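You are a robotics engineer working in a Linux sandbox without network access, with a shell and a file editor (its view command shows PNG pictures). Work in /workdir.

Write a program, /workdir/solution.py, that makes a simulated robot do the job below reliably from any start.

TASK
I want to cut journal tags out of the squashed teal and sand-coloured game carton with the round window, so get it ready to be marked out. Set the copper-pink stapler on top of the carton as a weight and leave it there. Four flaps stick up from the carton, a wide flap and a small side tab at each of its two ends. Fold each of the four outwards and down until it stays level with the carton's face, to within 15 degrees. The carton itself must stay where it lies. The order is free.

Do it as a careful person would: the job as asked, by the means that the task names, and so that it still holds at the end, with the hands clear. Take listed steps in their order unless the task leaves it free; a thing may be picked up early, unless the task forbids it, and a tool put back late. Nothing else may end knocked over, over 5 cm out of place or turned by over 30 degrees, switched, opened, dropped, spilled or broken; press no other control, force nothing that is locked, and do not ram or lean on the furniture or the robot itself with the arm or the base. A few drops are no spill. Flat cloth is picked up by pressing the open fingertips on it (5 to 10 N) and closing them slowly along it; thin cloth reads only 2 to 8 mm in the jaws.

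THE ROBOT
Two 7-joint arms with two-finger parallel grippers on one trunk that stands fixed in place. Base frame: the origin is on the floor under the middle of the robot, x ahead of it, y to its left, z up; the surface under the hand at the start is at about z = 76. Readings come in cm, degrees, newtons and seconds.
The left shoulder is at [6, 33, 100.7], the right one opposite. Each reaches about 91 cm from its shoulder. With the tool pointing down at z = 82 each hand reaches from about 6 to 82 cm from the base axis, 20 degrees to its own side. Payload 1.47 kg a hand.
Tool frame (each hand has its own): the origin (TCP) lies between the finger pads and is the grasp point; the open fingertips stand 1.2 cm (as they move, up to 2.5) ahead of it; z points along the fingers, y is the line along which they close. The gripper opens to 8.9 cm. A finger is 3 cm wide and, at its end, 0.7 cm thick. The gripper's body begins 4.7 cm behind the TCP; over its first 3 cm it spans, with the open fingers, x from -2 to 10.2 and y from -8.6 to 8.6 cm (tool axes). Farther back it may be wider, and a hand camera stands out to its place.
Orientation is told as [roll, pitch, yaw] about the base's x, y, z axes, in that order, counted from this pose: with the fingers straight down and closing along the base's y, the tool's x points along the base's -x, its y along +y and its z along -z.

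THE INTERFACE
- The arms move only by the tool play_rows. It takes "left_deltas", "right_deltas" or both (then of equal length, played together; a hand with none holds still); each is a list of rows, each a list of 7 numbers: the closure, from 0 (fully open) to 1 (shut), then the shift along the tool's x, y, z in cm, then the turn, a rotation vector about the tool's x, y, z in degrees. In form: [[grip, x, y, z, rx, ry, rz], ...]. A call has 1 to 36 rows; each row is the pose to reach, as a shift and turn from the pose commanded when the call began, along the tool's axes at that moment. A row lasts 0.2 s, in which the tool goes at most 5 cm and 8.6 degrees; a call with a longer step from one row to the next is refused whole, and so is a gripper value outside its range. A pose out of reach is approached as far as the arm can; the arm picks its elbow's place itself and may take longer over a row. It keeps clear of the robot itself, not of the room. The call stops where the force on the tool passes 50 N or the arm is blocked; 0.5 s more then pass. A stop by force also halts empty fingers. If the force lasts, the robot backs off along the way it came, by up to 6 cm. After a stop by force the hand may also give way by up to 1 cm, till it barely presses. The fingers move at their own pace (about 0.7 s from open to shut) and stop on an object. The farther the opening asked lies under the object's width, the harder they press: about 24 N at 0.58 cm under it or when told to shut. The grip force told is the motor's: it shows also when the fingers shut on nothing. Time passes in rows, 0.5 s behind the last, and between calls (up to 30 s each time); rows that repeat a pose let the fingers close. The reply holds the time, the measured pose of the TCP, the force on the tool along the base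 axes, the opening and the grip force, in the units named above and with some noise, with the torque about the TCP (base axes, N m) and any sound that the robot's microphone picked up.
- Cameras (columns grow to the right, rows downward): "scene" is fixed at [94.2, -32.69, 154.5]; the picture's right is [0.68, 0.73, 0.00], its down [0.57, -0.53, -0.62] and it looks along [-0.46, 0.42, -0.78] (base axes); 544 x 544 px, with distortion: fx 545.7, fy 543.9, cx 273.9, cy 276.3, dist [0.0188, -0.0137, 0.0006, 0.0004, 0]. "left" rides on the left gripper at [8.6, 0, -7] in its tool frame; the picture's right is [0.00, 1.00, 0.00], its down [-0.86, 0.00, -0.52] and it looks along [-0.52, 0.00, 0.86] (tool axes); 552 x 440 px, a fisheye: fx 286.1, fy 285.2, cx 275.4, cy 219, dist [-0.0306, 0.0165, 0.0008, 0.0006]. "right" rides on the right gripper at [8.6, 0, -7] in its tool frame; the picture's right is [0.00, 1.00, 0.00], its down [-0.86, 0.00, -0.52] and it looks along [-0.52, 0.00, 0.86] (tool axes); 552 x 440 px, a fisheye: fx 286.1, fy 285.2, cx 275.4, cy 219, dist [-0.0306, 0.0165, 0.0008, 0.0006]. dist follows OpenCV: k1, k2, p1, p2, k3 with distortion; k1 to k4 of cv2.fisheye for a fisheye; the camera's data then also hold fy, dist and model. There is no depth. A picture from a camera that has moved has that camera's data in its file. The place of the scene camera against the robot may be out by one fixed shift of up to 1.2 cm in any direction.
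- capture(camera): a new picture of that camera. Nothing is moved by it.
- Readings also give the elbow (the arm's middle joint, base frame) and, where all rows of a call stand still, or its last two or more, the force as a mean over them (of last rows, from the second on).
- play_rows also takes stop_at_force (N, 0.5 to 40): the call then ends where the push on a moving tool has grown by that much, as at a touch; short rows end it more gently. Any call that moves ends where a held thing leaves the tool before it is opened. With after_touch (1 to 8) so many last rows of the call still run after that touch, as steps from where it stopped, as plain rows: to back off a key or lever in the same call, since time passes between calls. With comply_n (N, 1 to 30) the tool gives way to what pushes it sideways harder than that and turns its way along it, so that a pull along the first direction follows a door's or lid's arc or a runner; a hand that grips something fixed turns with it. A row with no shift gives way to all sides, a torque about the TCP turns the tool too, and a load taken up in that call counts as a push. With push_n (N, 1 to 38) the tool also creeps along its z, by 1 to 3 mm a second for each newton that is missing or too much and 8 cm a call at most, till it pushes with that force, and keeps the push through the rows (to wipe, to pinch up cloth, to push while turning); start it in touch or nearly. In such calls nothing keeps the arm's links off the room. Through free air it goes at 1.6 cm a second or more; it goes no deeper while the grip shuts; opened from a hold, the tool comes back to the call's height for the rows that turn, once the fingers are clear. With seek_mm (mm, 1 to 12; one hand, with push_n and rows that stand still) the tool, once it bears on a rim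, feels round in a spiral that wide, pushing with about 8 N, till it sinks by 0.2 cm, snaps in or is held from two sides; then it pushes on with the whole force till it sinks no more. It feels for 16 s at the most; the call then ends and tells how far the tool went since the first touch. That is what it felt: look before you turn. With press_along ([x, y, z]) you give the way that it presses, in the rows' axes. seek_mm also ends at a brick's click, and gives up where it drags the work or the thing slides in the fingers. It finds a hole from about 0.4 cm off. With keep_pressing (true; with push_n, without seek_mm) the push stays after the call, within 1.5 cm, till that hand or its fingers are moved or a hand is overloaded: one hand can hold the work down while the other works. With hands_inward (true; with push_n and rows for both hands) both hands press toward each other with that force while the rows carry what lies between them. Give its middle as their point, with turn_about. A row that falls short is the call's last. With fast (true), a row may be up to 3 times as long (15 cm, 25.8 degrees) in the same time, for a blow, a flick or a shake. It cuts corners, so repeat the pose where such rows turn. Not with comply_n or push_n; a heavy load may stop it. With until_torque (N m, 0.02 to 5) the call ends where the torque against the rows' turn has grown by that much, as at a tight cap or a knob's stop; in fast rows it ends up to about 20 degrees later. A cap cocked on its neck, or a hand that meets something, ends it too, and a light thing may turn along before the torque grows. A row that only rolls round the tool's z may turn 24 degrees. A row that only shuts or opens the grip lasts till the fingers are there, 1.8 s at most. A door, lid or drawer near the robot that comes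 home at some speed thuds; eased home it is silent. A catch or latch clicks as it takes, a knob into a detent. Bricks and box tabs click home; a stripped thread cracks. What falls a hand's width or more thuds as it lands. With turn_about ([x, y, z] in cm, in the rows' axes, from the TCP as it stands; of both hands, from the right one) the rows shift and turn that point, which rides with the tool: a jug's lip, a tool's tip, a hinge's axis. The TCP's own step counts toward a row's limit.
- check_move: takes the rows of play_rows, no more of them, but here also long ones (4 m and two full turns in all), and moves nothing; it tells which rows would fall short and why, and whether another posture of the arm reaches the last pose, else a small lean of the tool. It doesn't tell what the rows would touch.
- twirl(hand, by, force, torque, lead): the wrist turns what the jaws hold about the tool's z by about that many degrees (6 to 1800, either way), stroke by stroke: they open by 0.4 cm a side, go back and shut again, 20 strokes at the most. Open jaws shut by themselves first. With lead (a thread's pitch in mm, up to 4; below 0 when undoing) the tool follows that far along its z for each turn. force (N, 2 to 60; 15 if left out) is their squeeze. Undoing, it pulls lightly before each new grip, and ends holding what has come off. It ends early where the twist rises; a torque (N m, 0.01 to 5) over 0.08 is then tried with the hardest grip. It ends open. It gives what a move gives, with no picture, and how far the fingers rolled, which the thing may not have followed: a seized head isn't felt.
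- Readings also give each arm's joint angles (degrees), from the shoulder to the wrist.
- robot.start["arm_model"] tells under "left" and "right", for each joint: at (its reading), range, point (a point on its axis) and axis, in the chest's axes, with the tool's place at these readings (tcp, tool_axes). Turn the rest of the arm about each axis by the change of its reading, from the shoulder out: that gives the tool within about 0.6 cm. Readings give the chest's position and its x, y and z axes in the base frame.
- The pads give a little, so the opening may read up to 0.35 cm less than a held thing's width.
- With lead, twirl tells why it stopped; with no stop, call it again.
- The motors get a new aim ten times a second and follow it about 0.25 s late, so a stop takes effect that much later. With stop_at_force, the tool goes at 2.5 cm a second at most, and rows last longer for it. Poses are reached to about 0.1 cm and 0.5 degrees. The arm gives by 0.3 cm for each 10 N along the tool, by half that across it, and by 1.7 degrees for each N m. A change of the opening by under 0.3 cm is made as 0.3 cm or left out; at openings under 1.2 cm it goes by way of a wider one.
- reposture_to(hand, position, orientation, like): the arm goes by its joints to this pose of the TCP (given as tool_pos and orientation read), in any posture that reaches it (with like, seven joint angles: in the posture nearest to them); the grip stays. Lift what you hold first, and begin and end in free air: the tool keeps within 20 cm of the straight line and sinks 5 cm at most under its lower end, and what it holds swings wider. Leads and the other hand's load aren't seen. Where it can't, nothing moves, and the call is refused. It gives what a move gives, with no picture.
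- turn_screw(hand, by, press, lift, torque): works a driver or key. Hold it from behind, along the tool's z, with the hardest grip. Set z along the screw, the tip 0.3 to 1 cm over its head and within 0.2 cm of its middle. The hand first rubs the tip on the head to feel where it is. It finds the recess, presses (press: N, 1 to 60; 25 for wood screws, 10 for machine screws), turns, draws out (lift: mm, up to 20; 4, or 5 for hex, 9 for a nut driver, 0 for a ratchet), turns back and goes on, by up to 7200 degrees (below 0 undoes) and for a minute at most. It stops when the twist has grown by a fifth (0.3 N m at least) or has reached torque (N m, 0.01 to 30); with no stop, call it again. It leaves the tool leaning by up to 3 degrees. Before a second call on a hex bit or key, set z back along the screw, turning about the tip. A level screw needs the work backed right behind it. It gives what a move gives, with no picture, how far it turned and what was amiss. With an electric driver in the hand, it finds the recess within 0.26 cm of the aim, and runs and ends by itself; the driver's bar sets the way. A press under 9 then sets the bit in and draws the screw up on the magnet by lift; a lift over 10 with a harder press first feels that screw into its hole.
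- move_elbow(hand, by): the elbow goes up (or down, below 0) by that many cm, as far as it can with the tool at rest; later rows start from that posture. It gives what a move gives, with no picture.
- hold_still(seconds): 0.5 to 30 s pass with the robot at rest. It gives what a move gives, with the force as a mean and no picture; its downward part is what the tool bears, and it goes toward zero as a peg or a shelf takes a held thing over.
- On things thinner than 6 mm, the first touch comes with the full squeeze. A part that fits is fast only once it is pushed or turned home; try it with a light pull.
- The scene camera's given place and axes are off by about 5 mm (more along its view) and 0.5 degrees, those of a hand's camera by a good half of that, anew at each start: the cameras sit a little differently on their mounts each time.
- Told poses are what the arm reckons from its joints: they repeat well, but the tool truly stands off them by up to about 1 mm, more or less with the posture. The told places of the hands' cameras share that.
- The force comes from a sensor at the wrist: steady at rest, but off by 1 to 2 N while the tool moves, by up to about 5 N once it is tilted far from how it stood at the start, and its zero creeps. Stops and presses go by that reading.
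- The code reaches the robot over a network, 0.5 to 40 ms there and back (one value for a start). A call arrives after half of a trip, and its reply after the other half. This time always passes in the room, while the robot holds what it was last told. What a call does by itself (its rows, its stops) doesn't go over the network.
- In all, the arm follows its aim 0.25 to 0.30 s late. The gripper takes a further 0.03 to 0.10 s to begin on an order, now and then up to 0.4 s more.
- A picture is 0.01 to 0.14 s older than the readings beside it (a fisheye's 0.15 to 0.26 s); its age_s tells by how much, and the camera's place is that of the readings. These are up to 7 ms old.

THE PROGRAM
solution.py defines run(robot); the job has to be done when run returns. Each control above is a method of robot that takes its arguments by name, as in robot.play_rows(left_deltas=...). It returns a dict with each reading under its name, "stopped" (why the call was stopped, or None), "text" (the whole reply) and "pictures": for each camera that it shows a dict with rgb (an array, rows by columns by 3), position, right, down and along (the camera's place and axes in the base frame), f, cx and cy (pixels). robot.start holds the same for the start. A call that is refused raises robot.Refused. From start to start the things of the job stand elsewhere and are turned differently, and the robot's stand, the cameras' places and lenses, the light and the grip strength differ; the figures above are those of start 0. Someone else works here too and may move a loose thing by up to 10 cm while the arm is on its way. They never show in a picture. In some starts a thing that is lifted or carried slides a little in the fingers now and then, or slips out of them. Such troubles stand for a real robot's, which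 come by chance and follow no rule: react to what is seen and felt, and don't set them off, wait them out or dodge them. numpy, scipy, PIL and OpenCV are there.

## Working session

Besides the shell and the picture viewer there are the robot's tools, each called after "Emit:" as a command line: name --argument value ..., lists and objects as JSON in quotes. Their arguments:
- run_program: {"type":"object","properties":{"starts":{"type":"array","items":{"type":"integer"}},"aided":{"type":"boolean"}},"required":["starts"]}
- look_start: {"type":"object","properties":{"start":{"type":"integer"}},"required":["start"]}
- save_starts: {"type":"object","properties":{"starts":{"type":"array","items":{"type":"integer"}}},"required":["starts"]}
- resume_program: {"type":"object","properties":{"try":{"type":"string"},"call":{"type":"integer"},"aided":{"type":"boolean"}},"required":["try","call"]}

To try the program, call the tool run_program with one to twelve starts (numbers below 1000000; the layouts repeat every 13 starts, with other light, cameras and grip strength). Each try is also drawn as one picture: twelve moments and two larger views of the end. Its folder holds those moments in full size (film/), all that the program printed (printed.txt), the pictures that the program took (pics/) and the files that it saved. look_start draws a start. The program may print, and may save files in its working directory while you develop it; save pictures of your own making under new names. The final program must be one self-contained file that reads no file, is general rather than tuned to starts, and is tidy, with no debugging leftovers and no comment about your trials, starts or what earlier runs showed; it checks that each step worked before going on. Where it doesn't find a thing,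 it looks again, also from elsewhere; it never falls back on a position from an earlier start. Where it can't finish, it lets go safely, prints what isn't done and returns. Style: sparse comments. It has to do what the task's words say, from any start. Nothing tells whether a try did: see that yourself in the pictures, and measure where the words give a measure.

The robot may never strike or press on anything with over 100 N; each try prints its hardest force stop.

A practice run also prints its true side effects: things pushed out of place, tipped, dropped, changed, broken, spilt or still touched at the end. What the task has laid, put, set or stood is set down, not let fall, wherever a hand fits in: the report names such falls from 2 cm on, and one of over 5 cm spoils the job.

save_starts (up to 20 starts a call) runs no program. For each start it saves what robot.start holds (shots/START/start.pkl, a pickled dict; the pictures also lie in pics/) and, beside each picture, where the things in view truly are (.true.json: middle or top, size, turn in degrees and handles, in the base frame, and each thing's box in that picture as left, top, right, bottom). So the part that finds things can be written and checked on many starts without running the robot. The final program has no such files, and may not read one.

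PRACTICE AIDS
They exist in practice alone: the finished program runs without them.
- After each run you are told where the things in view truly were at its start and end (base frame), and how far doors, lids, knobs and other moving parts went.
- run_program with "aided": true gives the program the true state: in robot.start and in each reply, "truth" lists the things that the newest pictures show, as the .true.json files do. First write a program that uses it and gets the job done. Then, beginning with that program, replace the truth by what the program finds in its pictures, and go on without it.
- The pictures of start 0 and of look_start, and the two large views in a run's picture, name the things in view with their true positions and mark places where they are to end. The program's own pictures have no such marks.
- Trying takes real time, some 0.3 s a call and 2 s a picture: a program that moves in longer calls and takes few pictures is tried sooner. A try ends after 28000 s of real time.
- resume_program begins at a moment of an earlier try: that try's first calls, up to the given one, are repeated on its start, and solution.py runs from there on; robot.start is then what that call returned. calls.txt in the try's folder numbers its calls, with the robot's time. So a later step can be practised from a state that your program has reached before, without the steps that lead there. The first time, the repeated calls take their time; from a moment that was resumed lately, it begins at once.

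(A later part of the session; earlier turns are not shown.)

View /workdir/v/scenes0.png

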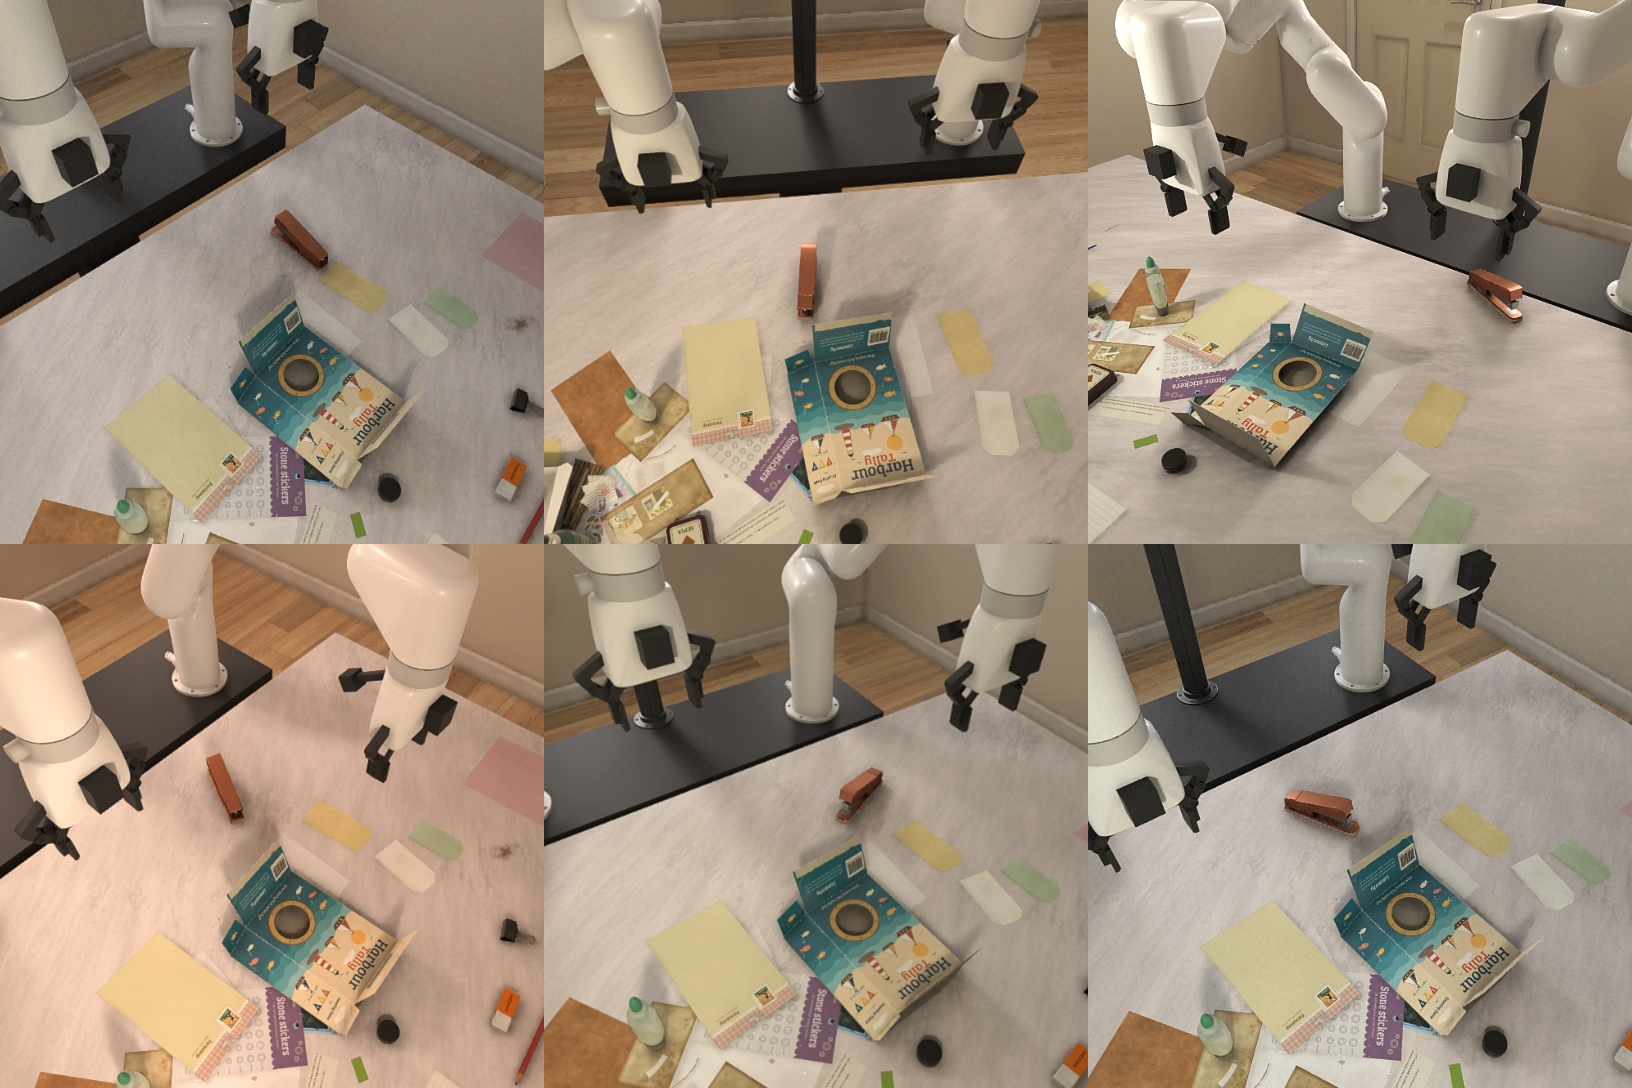

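View /workdir/v/c0.png

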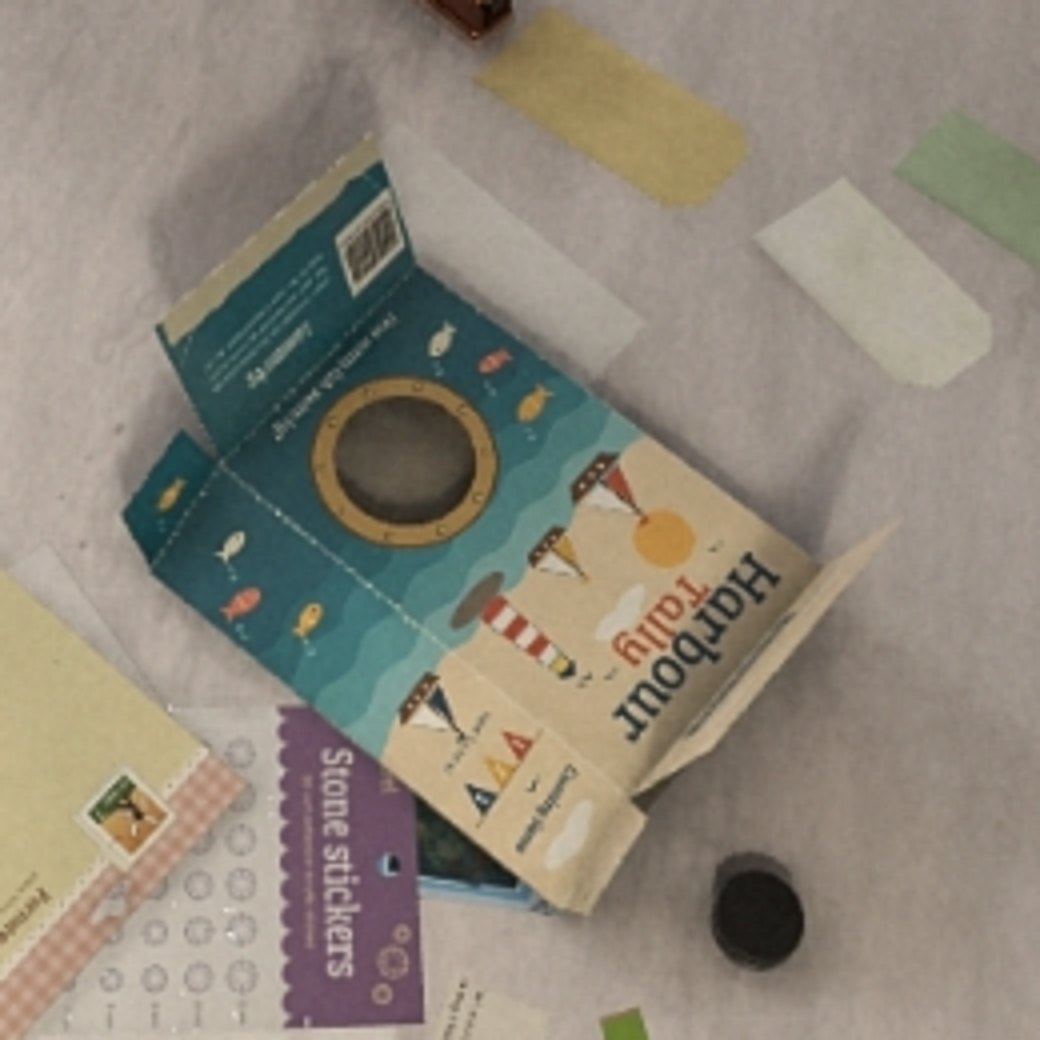

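View /workdir/v/scenes1.png

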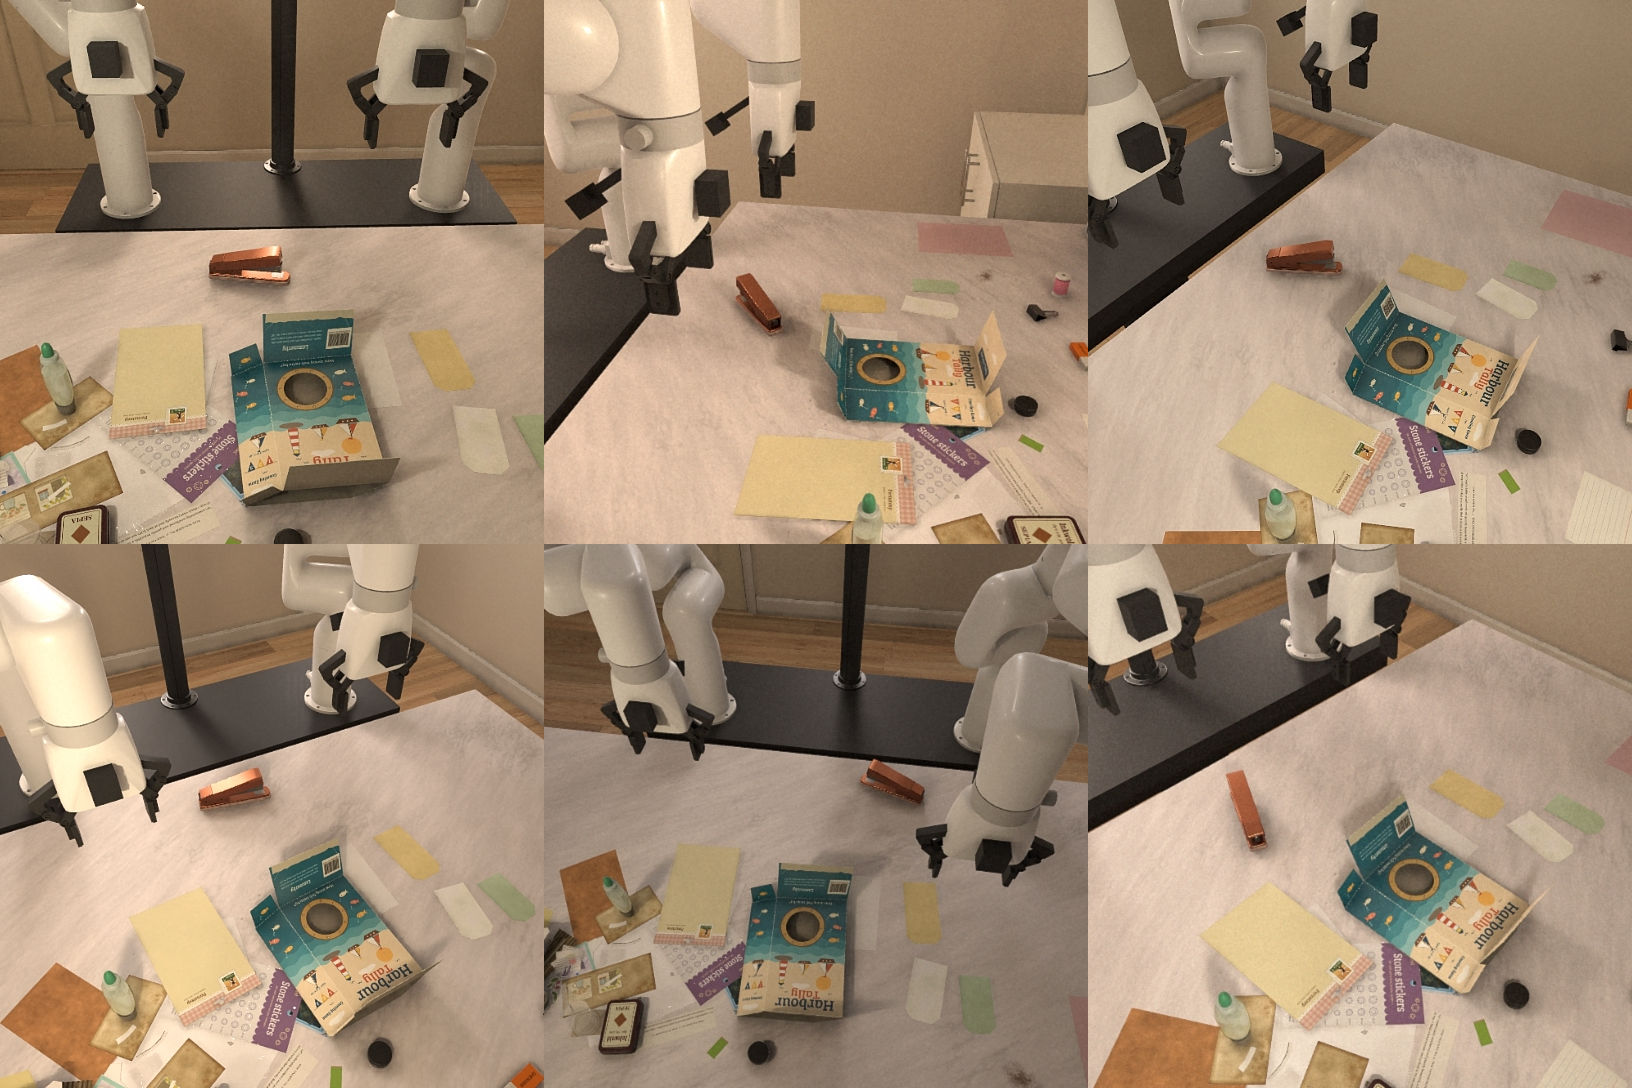

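```bash
cd /workdir; python3 -c "
import pickle,numpy as np
from PIL import Image
S=[pickle.load(open(f'shots/{i}/start.pkl','rb'))['pictures'] for i in range(13)]
W=Image.new('RGB',(552*3,440*2))
for j,(i,c) in enumerate([(0,'right'),(0,'left'),(2,'right'),(3,'left'),(1,'left'),(4,'right')]): W.paste(Image.fromarray(S[i][c]['rgb']),(552*(j%3),440*(j//3)))
W.save('v/hands.png')
"
python3 -c "
import json
seen={}
for i in range(13):
    off=None
    L=[]
    for c in ['scene','left','right']:
        L+=json.load(open(f'shots/{i}/pics/000_{c}.true.json'))['things']
    cc=[t for t in L if t['name']=='flattened game carton'][0]['centre']
    for t in L:
        if 'stapl' in t['name']: continue
        seen.setdefault(t['name'],set()).add((round(t['centre'][0]-cc[0],1),round(t['centre'][1]-cc[1],1),t['centre'][2],tuple(t.get('size',[])),t.get('yaw')))
for k,v in seen.items(): print(k,list(v)[:3],len(v))
"
```

```text
flattened game carton [(0.0, 0.0, 77.0, (18.5, 21.9, 2.0), -90.0)] 1
barcode flap of the game carton [(-12.0, 1.6, 80.7, (), None)] 1
blue side tab of the game carton [(-9.7, -7.2, 78.6, (), None)] 1
top flap of the game carton [(10.7, 3.3, 81.4, (), None)] 1
sand side tab of the game carton [(11.2, -5.4, 78.6, (), None)] 1
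cap of the glue pen [(-3.9, -30.7, 87.1, (1.4, 1.4, 1.9), -116.0)] 1
blank manila tag [(-11.4, 21.2, 76.0, (6.0, 12.0, 0.0), -84.0)] 1
cream hang card with a checked header [(-9.7, -19.3, 76.2, (12.5, 20.9, 0.0), -85.0)] 1
plain white card [(-7.1, -18.1, 76.0, (12.4, 12.2, 0.0), -97.0)] 1
long white offcut [(-10.0, 9.8, 76.0, (7.7, 15.1, 0.0), -89.0)] 1
glue pen [(-3.8, -30.6, 81.8, (3.6, 2.9, 11.4), -116.0)] 1
windmill postage stamp [(-2.1, -16.1, 76.3, (3.0, 3.0, 0.0), -86.0)] 1
plum-headed sticker card sealed in its sleeve [(0.0, -16.1, 76.1, (18.1, 11.4, 0.1), -132.0)] 1
aged tan card [(-3.5, -30.3, 76.1, (6.7, 10.8, 0.0), -135.0)] 1
brown kraft card [(-6.4, -37.7, 76.0, (10.5, 17.2, 0.0), -56.0)] 1
thin torn strip [(1.8, -28.7, 76.0, (), None)] 1
strip of tape backing [(-1.2, -31.5, 76.2, (), None)] 1
blank ivory tag [(2.6, 22.2, 76.0, (5.5, 10.0, 0.0), -98.0)] 1
blank sage tag [(3.6, 30.2, 76.0, (5.0, 9.0, 0.0), -86.0)] 1
binder clip [(22.6, 23.2, 76.8, (3.2, 5.3, 1.7), -70.0)] 1
```

View /workdir/v/hands.png

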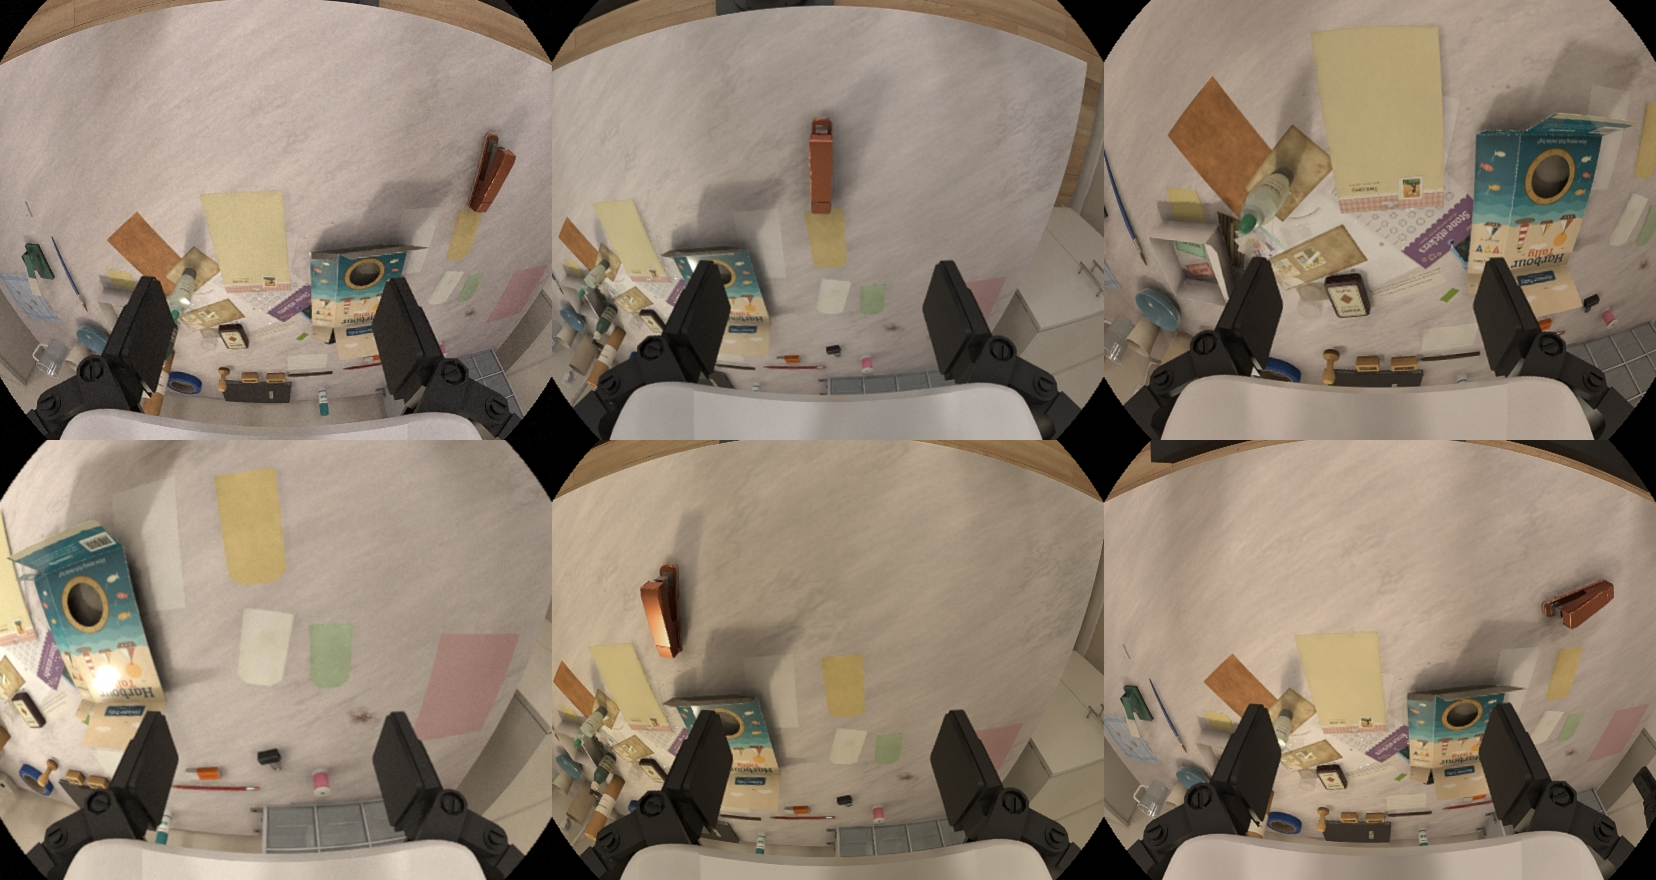

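```bash
cd /workdir; mkdir -p dev; cat > dev/base.py <<'EOF'
import numpy as np
import cv2
from scipy.spatial.transform import Rotation as Rot
from scipy.optimize import least_squares

DOWN = np.diag([-1.0, 1.0, -1.0])
UP = np.array([0.0, 0.0, 1.0])


def unit(v):
    v = np.asarray(v, float)
    return v / np.linalg.norm(v)


def turn(axis, degrees):
    return Rot.from_rotvec(unit(axis) * np.radians(degrees)).as_matrix()


def from_rpy(rpy):
    return Rot.from_euler("xyz", rpy, degrees=True).as_matrix() @ DOWN


def to_rpy(R):
    return Rot.from_matrix(R @ DOWN).as_euler("xyz", degrees=True)


def tool_frame(heading, lean=0.0, spin=0.0):
    """Fingers down, leaning towards the heading, then spun about the vertical by spin."""
    return turn(UP, heading) @ turn([0, 1, 0], -lean) @ turn(UP, spin) @ DOWN


class View:
    def __init__(self, pic):
        self.rgb = np.asarray(pic["rgb"])
        self.pos = np.array(pic["position"], float)
        self.R = np.array([pic["right"], pic["down"], pic["along"]], float)
        self.f = np.array([pic["f"], pic.get("fy", pic["f"])], float)
        self.c = np.array([pic["cx"], pic["cy"]], float)
        self.fisheye = pic.get("model") == "fisheye"
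        self.k = np.r_[np.array(pic.get("dist", []), float), np.zeros(5)]

    def project(self, points):
        p = (np.asarray(points, float) - self.pos) @ self.R.T
        x, y, z = p[..., 0], p[..., 1], p[..., 2]
        k = self.k
        if self.fisheye:
            r = np.maximum(np.hypot(x, y), 1e-9)
            t = np.arctan2(r, z)
            t2 = t * t
            s = t * (1 + t2 * (k[0] + t2 * (k[1] + t2 * (k[2] + t2 * k[3])))) / r
            u, v = x * s, y * s
        else:
            z = np.maximum(z, 1e-3)
            x, y = np.clip(x / z, -1.5, 1.5), np.clip(y / z, -1.5, 1.5)
            r2 = x * x + y * y
            s = 1 + r2 * (k[0] + r2 * (k[1] + r2 * k[4]))
            u = x * s + 2 * k[2] * x * y + k[3] * (r2 + 2 * x * x)
            v = y * s + k[2] * (r2 + 2 * y * y) + 2 * k[3] * x * y
        return np.stack([u, v], -1) * self.f + self.c

    def rays(self, pixels):
        px = np.asarray(pixels, float).reshape(-1, 1, 2)
        K = np.array([[self.f[0], 0, self.c[0]], [0, self.f[1], self.c[1]], [0, 0, 1]])
        if self.fisheye:
            n = cv2.fisheye.undistortPoints(px, K, self.k[:4])
        else:
            n = cv2.undistortPoints(px, K, self.k[:5])
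        d = np.c_[n.reshape(-1, 2), np.ones(len(px))] @ self.R
        return d / np.linalg.norm(d, axis=1, keepdims=True)

    def on_level(self, pixels, z):
        d = self.rays(pixels)
        return self.pos + d * ((z - self.pos[2]) / d[:, 2])[:, None]

    def sample(self, points, image=None):
        uv = self.project(points).astype(np.float32)
        return cv2.remap(self.rgb if image is None else image, uv[..., 0], uv[..., 1], cv2.INTER_LINEAR)


class Kinematics:
    def __init__(self, start, side):
        m = start["arm_model"][side]
        chest, axes = np.array(start["chest position"]), np.array(start["chest axes"]).T
        self.at = np.array(m["at"], float)
        self.range = np.array(m["range"], float)
        self.point = np.array(m["point"]) @ axes.T + chest
        self.axis = np.array([unit(a) for a in m["axis"]]) @ axes.T
        self.tcp = axes @ m["tcp"] + chest
        self.tool = Rot.from_matrix(axes @ np.array(m["tool_axes"]).T).as_matrix()

    def forward(self, q):
        turns = Rot.from_rotvec(self.axis * np.radians(q - self.at)[:, None]).as_matrix()
        R, t = np.eye(3), np.zeros(3)
        points, axes = [], []
        for T, p, a in zip(turns, self.point, self.axis):
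            points.append(R @ p + t)
            axes.append(R @ a)
            R, t = R @ T, R @ (p - T @ p) + t
        return R @ self.tcp + t, R @ self.tool, np.array(points), np.array(axes)

    def inverse(self, pos, R, q, margin=3.0, steps=60):
        q = np.array(q, float)
        for _ in range(steps):
            p, Q, points, axes = self.forward(q)
            e = np.r_[pos - p, 20 * Rot.from_matrix(R @ Q.T).as_rotvec()]
            miss = np.linalg.norm(e)
            if miss < 0.01:
                break
            J = np.r_[np.cross(axes, p - points).T, 20 * axes.T]
            dq = np.degrees(J.T @ np.linalg.solve(J @ J.T + 1.0 * np.eye(6), e))
            q = np.clip(q + dq / max(1, np.abs(dq).max() / 15), self.range[:, 0] + margin, self.range[:, 1] - margin)
        return q, miss


class Arm:
    def __init__(self, robot, side):
        self.robot, self.side = robot, side
        self.kin = Kinematics(robot.start, side)
        self.grip = 0.0
        self.read(robot.start)

    def read(self, reply):
        s = self.side
        self.reply = reply
        self.pos = np.array(reply[s + "_tool_pos"], float)
        self.R = from_rpy(reply[s + "_orientation"])
        self.q = np.array(reply[s + "_joint angles"], float)
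        self.gap = reply[s + "_finger_gap"]
        self.force = np.array(reply[s + "_wrist_force"], float)

    def rows_for(self, poses, step, spin):
        rows, p0, R0 = [], self.pos, self.R
        for p1, R1 in poses:
            p1 = np.asarray(p1, float)
            w = Rot.from_matrix(R0.T @ R1).as_rotvec()
            n = max(1, int(np.ceil(max(np.linalg.norm(p1 - p0) / step, np.degrees(np.linalg.norm(w)) / spin))))
            for s in np.arange(1, n + 1) / n:
                rows.append((p0 + s * (p1 - p0), R0 @ Rot.from_rotvec(s * w).as_matrix()))
            p0, R0 = p1, R1
        return rows

    def deltas(self, rows):
        return [[self.grip, *(self.R.T @ (p - self.pos)).tolist(), *Rot.from_matrix(self.R.T @ R).as_rotvec(degrees=True).tolist()] for p, R in rows]

    def move(self, poses, step=4.0, spin=7.5, hold=0, **options):
        rows = self.rows_for(poses, step, spin)
        rows += rows[-1:] * hold
        while rows:
            n = min(len(rows), 36)
            while n > 1 and np.degrees(Rot.from_matrix(self.R.T @ rows[n - 1][1]).magnitude()) > 150:
                n -= 1
            self.read(self.robot.play_rows(**{self.side + "_deltas": self.deltas(rows[:n])}, **options))
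            if self.reply["stopped"]:
                return self.reply["stopped"]
            rows = rows[n:]
        return None

    def look(self):
        return View(self.robot.capture(camera=self.side)["pictures"][self.side])
EOF
cat > dev/e1.py <<'EOF'
import pickle, time
def run(robot):
    L, Rr = Arm(robot, "left"), Arm(robot, "right")
    pics = []
    def snap(a):
        r = robot.capture(camera=a.side)
        pics.append(dict(r["pictures"][a.side]))
        print(a.side, a.pos, to_rpy(a.R).round(1), a.q, a.reply["stopped"])
        return r
    t=time.time()
    Rr.move([([40, -30, 105], DOWN)])
    print(time.time()-t, Rr.reply["text"], list(Rr.reply.keys()), list(Rr.reply.get("pictures", {}).keys()))
    for p, R in [([62, 0, 100], DOWN), ([68, 0, 92], DOWN), ([56, 0, 90], DOWN), ([50, -4, 84], DOWN), ([54, 2, 95], DOWN), ([72,3,92], tool_frame(0,-15)),
                 ([58, 14, 92], tool_frame(-90)), ([58, 14, 83], tool_frame(-90)), ([58,14,95], tool_frame(-90)), ([76, 16, 92], tool_frame(-90)), ([74, 16, 84], tool_frame(-90)), ([68, 4, 92], tool_frame(-90))]:
        L.move([(np.array(p, float), R)], hold=1)
        r = snap(L)
    print(r["text"]); print(r.get("truth"))
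    L.move([([45, 25, 100], DOWN)])
    for p, R in [([68, -5, 95], DOWN), ([58, -12, 92], tool_frame(90)), ([58, -16, 83], tool_frame(90)), ([58,-14,95], tool_frame(90)), ([74, -12, 92], tool_frame(90)), ([74, -14, 84], tool_frame(90)), ([68, -2, 92], tool_frame(90))]:
        Rr.move([(np.array(p, float), R)], hold=1)
        r = snap(Rr)
    print(robot.check_move(right_deltas=[[0,0,30,0,0,0,0],[0,0,-60,0,0,0,0]]))
    pickle.dump(pics, open("pics.pkl", "wb"))
EOF
cat dev/base.py dev/e1.py > solution.py
```

```text
(no output)
```

Emit:
run_program --starts '[3]' --aided true

```text
start 3: the program ran to its end; ended at 31 s after 41 calls; force stops 0; side effects: none; picture: runs/002_start3/film.png
truly, at the start (base frame, cm): rose-gold stapler middle [35.7, 11.5, 77.4], turned 155.0 degrees; flattened game carton middle [67.4, -1.2, 77.0], turned -90.0 degrees; barcode flap of the game carton middle [55.4, 0.4, 80.7], turned to 70.0 degrees (shut -5.0, open 150.0); blue side tab of the game carton middle [57.7, -8.4, 78.6], turned to 70.0 degrees (shut -5.0, open 150.0); top flap of the game carton middle [78.1, 2.1, 81.4], turned to 70.0 degrees (shut -5.0, open 150.0); sand side tab of the game carton middle [78.6, -6.6, 78.6], turned to 70.0 degrees (shut -5.0, open 150.0); blank manila tag middle [56.0, 20.0, 76.0], turned -84.0 degrees; blank ivory tag middle [70.0, 21.0, 76.0], turned -98.0 degrees; blank sage tag middle [71.0, 29.0, 76.0], turned -86.0 degrees; long white offcut middle [57.4, 8.6, 76.0], turned -89.0 degrees; cream hang card with a checked header middle [57.7, -20.5, 76.2], turned -85.0 degrees; cap of the glue pen middle [63.5, -31.9, 87.1], turned -116.0 degrees; plain white card middle [60.3, -19.3, 76.0], turned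 -97.0 degrees; glue pen middle [63.6, -31.8, 81.8], turned -116.0 degrees; binder clip middle [90.0, 22.0, 76.8], turned -70.0 degrees; windmill postage stamp middle [65.3, -17.3, 76.3], turned -86.0 degrees
truly, at the end (base frame, cm): rose-gold stapler middle [35.7, 11.5, 77.4], turned 155.0 degrees; flattened game carton middle [67.4, -1.2, 77.0], turned -90.0 degrees; barcode flap of the game carton middle [55.4, 0.4, 80.7], turned to 70.0 degrees (shut -5.0, open 150.0); blue side tab of the game carton middle [57.7, -8.4, 78.6], turned to 70.0 degrees (shut -5.0, open 150.0); top flap of the game carton middle [78.1, 2.1, 81.4], turned to 70.0 degrees (shut -5.0, open 150.0); sand side tab of the game carton middle [78.6, -6.6, 78.6], turned to 70.0 degrees (shut -5.0, open 150.0); windmill postage stamp middle [65.3, -17.3, 76.3], turned -86.0 degrees; plum-headed sticker card sealed in its sleeve middle [67.4, -17.3, 76.1], turned -132.0 degrees; plain white card middle [60.3, -19.3, 76.0], turned -97.0 degrees; cream hang card with a checked header middle [57.7, -20.5, 76.2], turned -85.0 degrees; landscape picture card middle [73.7, -7.8, 76.0], turned -51.0 degrees; cap of the glue pen middle [63.5, -31.9, 87.1], turned -116.0 degrees; long white offcut middle [57.4, 8.6, 76.0], turned -89.0 degrees; stapler arm middle [34.9, 11.9, 80.7], turned to -0.0 degrees (shut 0.0, open 7.0); glue pen middle [63.6, -31.8, 81.8], turned -116.0 degrees; stiff clear overlay with a lace print middle [78.7, -19.5, 76.1], turned -63.0 degrees
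truly, parts that move: barcode flap of the game carton turns from -5 (shut) to 150 (open) degrees: 70 at the start, 70 to 70 on the way, 70 at the end; blue side tab of the game carton turns from -5 (shut) to 150 (open) degrees: 70 at the start, 70 to 70 on the way, 70 at the end; top flap of the game carton turns from -5 (shut) to 150 (open) degrees: 70 at the start, 70 to 70 on the way, 70 at the end; sand side tab of the game carton turns from -5 (shut) to 150 (open) degrees: 70 at the start, 70 to 70 on the way, 70 at the end; stapler arm turns from 0 (shut) to 7 (open) degrees: -0 at the start, -0 to -0 on the way, -0 at the end; staple magazine turns from 0 (shut) to 4 (open) degrees: -0 at the start, -0 to -0 on the way, -0 at the end
.0, 2.8, 2.9], 'yaw': 155.0, 'tilt': 0, 'foot_top_z': [76.0, 78.9]}, {'name': 'flattened game carton', 'centre': [67.4, -1.2, 77.0], 'size': [18.5, 21.9, 2.0], 'yaw': -90.0, 'tilt': 0, 'foot_top_z': [76.0, 78.0]}, {'name': 'barcode flap of the game carton', 'centre': [55.4, 0.4, 80.7], 'moves': 'turns', 'axis': [-0.11, 0.99, -0.01], 'pivot': [57.2, 0.4, 77.8], 'now': 70.0, 'shut_open': [-5.0, 150.0]}, {'name': 'blue side tab of the game carton', 'centre': [57.7, -8.4, 78.6], 'moves': 'turns', 'axis': [-0.17, 0.93, 0.34], 'pivot': [58.2, -8.1, 77.1], 'now': 70.0, 'shut_open': [-5.0, 150.0]}, {'name': 'top flap of the game carton', 'centre': [78.1, 2.1, 81.4], 'moves': 'turns', 'axis': [0.07, -1.0, 0.01], 'pivot': [77.2, 2.0, 77.8], 'now': 70.0, 'shut_open': [-5.0, 150.0]}, {'name': 'sand side tab of the game carton', 'centre': [78.6, -6.6, 78.6], 'moves': 'turns', 'axis': [0.17, -0.93, -0.34], 'pivot': [78.0, -6.2, 77.1], 'now': 70.0, 'shut_open': [-5.0, 150.0]}, {'name': 'windmill postage stamp', 'centre': [65.3, -17.3, 76.3], 'size':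 [3.0, 3.0, 0.0], 'yaw': -86.0, 'tilt': 1, 'foot_top_z': [76.3, 76.4]}, {'name': 'plum-headed sticker card sealed in its sleeve', 'centre': [67.4, -17.3, 76.1], 'size': [18.1, 11.4, 0.1], 'yaw': -132.0, 'tilt': 0, 'foot_top_z': [76.0, 76.2]}, {'name': 'plain white card', 'centre': [60.3, -19.3, 76.0], 'size': [12.4, 12.2, 0.0], 'yaw': -97.0, 'tilt': 0, 'foot_top_z': [76.0, 76.1]}, {'name': 'cream hang card with a checked header', 'centre': [57.7, -20.5, 76.2], 'size': [12.5, 20.9, 0.0], 'yaw': -85.0, 'tilt': 1, 'foot_top_z': [76.0, 76.4]}, {'name': 'landscape picture card', 'centre': [73.7, -7.8, 76.0], 'size': [6.9, 6.9, 0.0], 'yaw': -51.0, 'tilt': 0, 'foot_top_z': [76.0, 76.0]}, {'name': 'cap of the glue pen', 'centre': [63.5, -31.9, 87.1], 'size': [1.4, 1.4, 1.9], 'yaw': -116.0, 'tilt': 1, 'foot_top_z': [86.2, 88.1]}, {'name': 'long white offcut', 'centre': [57.4, 8.6, 76.0], 'size': [7.7, 15.1, 0.0], 'yaw': -89.0, 'tilt': 0, 'foot_top_z': [76.0, 76.0]}, {'name': 'stapler arm', 'centre': [34.9, 11.9, 80.7], 'moves': 'turns', 'axis': [-0.42, -0.91, 0.0], 'pivot': [40.9, 9.1, 78.4], 'now': -0.0, 'shut_open': [0.0, 7.0]}, {'name': 'glue pen', 'centre': [63.6, -31.8, 81.8], 'size': [3.6, 2.9, 11.4], 'yaw': -116.0, 'tilt': 1, 'foot_top_z': [76.1, 87.5]}, {'name': 'stiff clear overlay with a lace print', 'centre': [78.7, -19.5, 76.1], 'size': [7.1, 5.3, 0.0], 'yaw': -63.0, 'tilt': 0, 'foot_top_z': [76.0, 76.1]}], 'pictures': {}}
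```

```bash
cd /workdir; ls -R runs/002_start3 | head -70; cut -c1-400 runs/002_start3/printed.txt | head -90; head -5 runs/002_start3/calls.txt | cut -c1-300; tail -1 runs/002_start3/printed.txt | cut -c1-700
```

```text
runs/002_start3:
calls.txt
film
film.png
pics
pics.pkl
printed.txt
solution.py

runs/002_start3/film:
00_0s.png
01_5s.png
02_5s.png
03_11s.png
04_11s.png
05_17s.png
06_17s.png
07_23s.png
08_23s.png
09_29s.png
10_29s.png
11_31s.png

runs/002_start3/pics:
000_left.json
000_left.png
000_right.json
000_right.png
000_scene.json
000_scene.png
003_left.json
003_left.png
006_left.json
006_left.png
008_left.json
008_left.png
010_left.json
010_left.png
012_left.json
012_left.png
015_left.json
015_left.png
017_left.json
017_left.png
019_left.json
019_left.png
021_left.json
021_left.png
023_left.json
023_left.png
026_left.json
026_left.png
028_left.json
028_left.png
032_right.json
032_right.png
034_right.json
034_right.png
036_right.json
036_right.png
039_right.json
039_right.png
041_right.json
041_right.png
043_right.json
043_right.png
045_right.json
045_right.png
0.9384446144104004 time_s: 1.4
left_tool_pos: [62.47, 22.45, 98.13]
left_orientation: [0.0, 0.0, 0.0]
left_wrist_force: [-0.1, 0.2, 0.0]
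left_moment: [-0.02, -0.02, 0.0]
left_finger_gap: 8.89
left_grasp_force: 0.0
left_joint angles: [-28.0, 27.5, 49.4, 88.1, -21.3, 74.3, -155.9]
left_elbow: [22.51, 37.2, 125.09]
right_tool_pos: [39.98, -29.99, 104.98]
right_orientation: [0.3, 0.0, -0.1]
right_wrist_force: [-0.1, 0.5, 0.3]
right_moment: [-0.06, 0.0, -0.01]
right_finger_gap: 8.89
right_grasp_force: 0.0
right_joint angles: [67.3, -42.9, -44.3, 127.2, -28.2, 86.7, -146.5]
right_elbow: [2.69, -50.3, 124.7]
right joints allow a turn about the tool's z of: [360.0, -80.0]
chest position: [0.01, 0.02, 100.7]
chest axes: [[1.0, -0.0001, 0.0], [0.0001, 1.0, -0.0001], [0.0, 0.0001, 1.0]] ['stopped', 'text', 'time_s', 'left_tool_pos', 'left_orientation', 'left_wrist_force', 'left_moment', 'left_finger_gap', 'left_grasp_force', 'left_joint angles', 'left_elbow', 'right_tool_pos', 'right_orientation', 'right_wrist_force', 'right_moment', 'right_finger_gap', 'right_grasp_force', 'right_joint angles', 'right_
left [ 6.1970e+01 -3.0000e-02  1.0003e+02] [0. 0. 0.] [   8.6   45.6   44.1   54.8  -29.9   89.1 -136.8] None
left [6.805e+01 6.000e-02 9.200e+01] [0. 0. 0.] [  17.9   64.1   38.    30.8  -33.6   90.7 -143.8] None
left [5.596e+01 4.000e-02 8.995e+01] [0. 0. 0.] [  -3.6   37.9   49.2   88.9  -30.4   67.2 -128.4] None
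left [49.98 -4.04 84.03] [0. 0. 0.] [   0.5   38.3   48.2   99.3  -33.2   57.7 -119. ] None
left [54.03  2.02 95.  ] [0. 0. 0.] [  -9.2   29.8   53.    92.5  -24.9   70.3 -131.3] None
left [64.98  2.64 93.13] [-0.   9.1 -0.1] [  17.7   65.6   39.5   24.1  -30.5  102.9 -146.5] None
left [60.49  9.65 92.51] [ -1.8   3.2 -55.1] [ -20.1   86.9  112.8   78.5  -89.3  116.1 -175.4] None
left [60.46  9.54 92.47] [ -1.8   3.4 -55.1] [ -19.8   86.7  112.6   78.1  -89.2  116.1 -175.4] None
left [60.46  9.53 92.47] [ -1.8   3.4 -55.1] [ -19.8   86.7  112.6   78.1  -89.2  116.1 -175.4] None
left [60.46  9.53 92.47] [ -1.8   3.4 -55.1] [ -19.8   86.7  112.7   78.1  -89.2  116.1 -175.4] None
left [60.46  9.53 92.47] [ -1.8   3.4 -55.1] [ -19.8   86.7  112.6   78.1  -89.2  116.1 -175.4] None
left [60.46  9.53 92.47] [ -1.8   3.4 -55.1] [ -19.8   86.7  112.7   78.1  -89.2  116.1 -175.4] None
taken
[{'name': 'rose-gold stapler', 'centre': [35.7, 11.5, 77.4], 'size': [14.0, 2.8, 2.9], 'yaw': 155.0, 'tilt': 0, 'foot_top_z': [76.0, 78.9]}, {'name': 'flattened game carton', 'centre': [67.4, -1.2, 77.0], 'size': [18.5, 21.9, 2.0], 'yaw': -90.0, 'tilt': 0, 'foot_top_z': [76.0, 78.0]}, {'name': 'barcode flap of the game carton', 'centre': [55.4, 0.4, 80.7], 'moves': 'turns', 'axis': [-0.11, 0.99, -
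right [67.97 -4.97 94.82] [-0.3  0.1  0. ] [  42.2   55.1  -43.6   46.4   34.2   88.1 -167.8] None
right [61.92 -9.19 93.14] [-0.2  0.  53.8] [ -20.6   86.3  112.5   78.9  -90.8  112.8 -175. ] None
right [61.9  -9.33 93.1 ] [-0.1  0.  54.3] [ -20.9   86.3  112.5   79.1  -90.7  112.8 -175.5] None
right [61.9  -9.33 93.09] [-0.2  0.  54.3] [ -20.9   86.3  112.5   79.1  -90.7  112.8 -175.5] None
right [61.9  -9.33 93.09] [-0.2  0.  54.3] [ -20.9   86.3  112.5   79.1  -90.7  112.8 -175.5] None
right [61.9  -9.33 93.09] [-0.2  0.  54.3] [ -20.9   86.3  112.5   79.1  -90.7  112.8 -175.5] None
right [61.9  -9.33 93.09] [-0.2  0.  54.3] [ -20.9   86.3  112.5   79.1  -90.7  112.8 -175.5] None
{'stopped': None, 'text': 'right hand would fall short: row 2 (row 2: joint 7 at its end (1 is at the shoulder); short by 59.9 cm and 0.0 degrees; no clear posture reaches the last pose from here)', 'right hand would fall short': 'row 2 (row 2: joint 7 at its end (1 is at the shoulder); short by 59.9 cm and 0.0 degrees; no clear posture reaches the last pose from here)', 'truth': [{'name': 'rose-g
1 1.4 s play_rows
2 3.5 s play_rows
3 3.6 s capture
4 5.1 s play_rows
5 5.1 s capture
{'stopped': None, 'text': 'right hand would fall short: row 2 (row 2: joint 7 at its end (1 is at the shoulder); short by 59.9 cm and 0.0 degrees; no clear posture reaches the last pose from here)', 'right hand would fall short': 'row 2 (row 2: joint 7 at its end (1 is at the shoulder); short by 59.9 cm and 0.0 degrees; no clear posture reaches the last pose from here)', 'truth': [{'name': 'rose-gold stapler', 'centre': [35.7, 11.5, 77.4], 'size': [14.0, 2.8, 2.9], 'yaw': 155.0, 'tilt': 0, 'foot_top_z': [76.0, 78.9]}, {'name': 'flattened game carton', 'centre': [67.4, -1.2, 77.0], 'size': [18.5, 21.9, 2.0], 'yaw':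 -90.0, 'tilt': 0, 'foot_top_z': [76.0, 78.0]}, {'name': 'barcode flap of the g
```

```bash
cd /workdir; cat > dev/mont.py <<'EOF'
import sys
from PIL import Image
def mont(ims, out, cols=3, scale=1.0):
    ims=[Image.open(i) if isinstance(i,str) else Image.fromarray(i) for i in ims]
    w=max(i.width for i in ims); h=max(i.height for i in ims)
    W=Image.new('RGB',(w*cols,h*((len(ims)+cols-1)//cols)))
    for j,i in enumerate(ims): W.paste(i,(w*(j%cols),h*(j//cols)))
    if scale!=1: W=W.resize((int(W.width*scale),int(W.height*scale)),Image.BICUBIC)
    W.save(out)
if __name__=='__main__':
    mont(sys.argv[3:],sys.argv[1],int(sys.argv[2]))
EOF
cd runs/002_start3/pics; python3 /workdir/dev/mont.py /workdir/v/m.png 3 003_left.png 006_left.png 008_left.png 010_left.png 015_left.png 017_left.png 032_right.png 034_right.png 012_left.png
```

```text
(no output)
```

View /workdir/v/m.png

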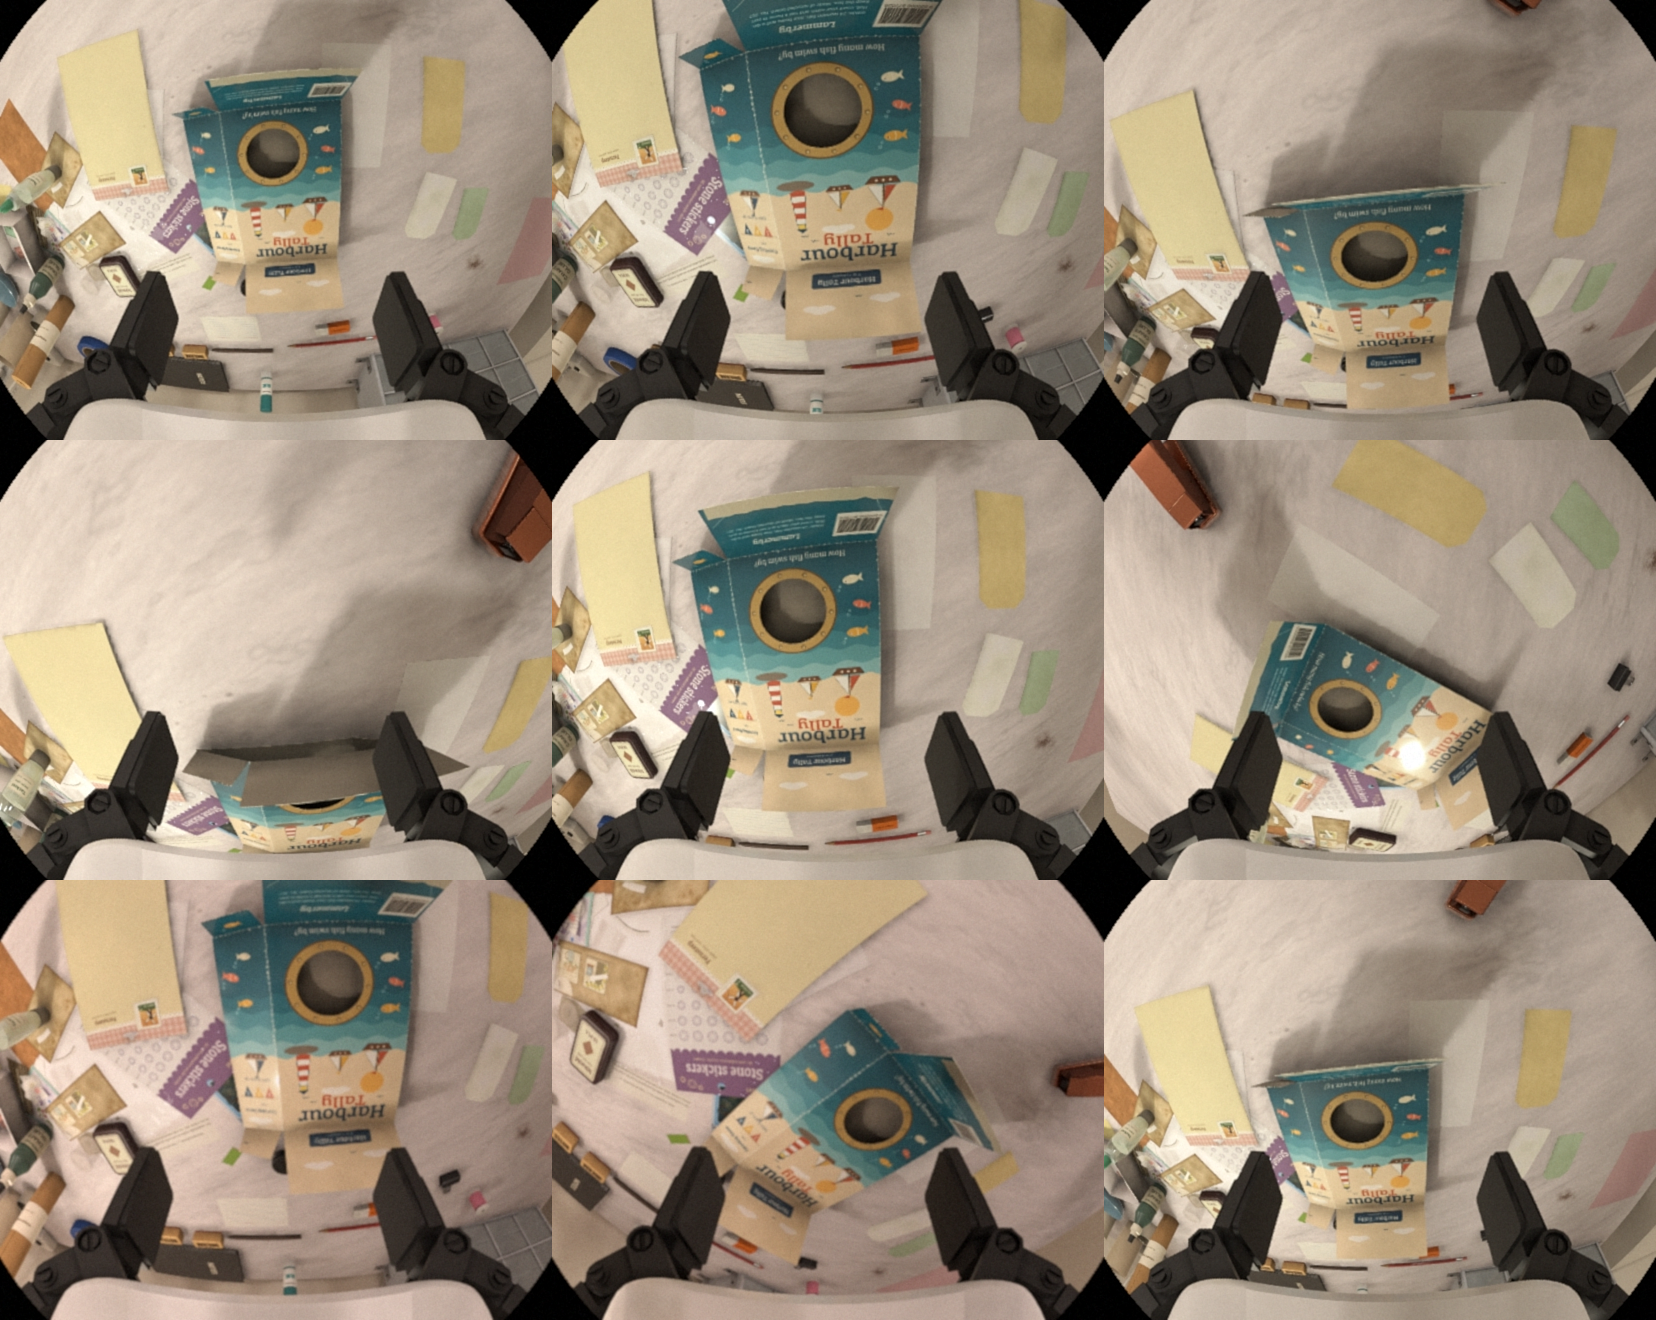

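```bash
cd /workdir; cat > dev/ortho.py <<'EOF'
import sys; sys.path.insert(0,'/workdir/dev')
from base import *
import pickle
from mont import mont
P=pickle.load(open('runs/002_start3/pics.pkl','rb'))
V=[View(p) for p in P]
res=0.04
xs=np.arange(52,82,res); ys=np.arange(-13,11,res)
X,Y=np.meshgrid(xs,ys,indexing='ij')
G=np.stack([X,Y,np.full_like(X,77.85)],-1)
ims=[]
for i in [1,5,12]:
    im=V[i].sample(G).copy()
    for x in range(52,82,2):
        cv2.line(im,(0,int((x-52)/res)),(10,int((x-52)/res)),(255,0,0)); cv2.putText(im,str(x),(12,int((x-52)/res)+4),0,0.35,(255,0,0))
    for y in range(-12,11,2):
        cv2.line(im,(int((y+13)/res),0),(int((y+13)/res),10),(255,0,0)); cv2.putText(im,str(y),(int((y+13)/res)-4,22),0,0.35,(255,0,0))
    ims.append(im)
mont(ims,'v/m.png',3)
EOF
python3 dev/ortho.py
```

```text
(no output)
```

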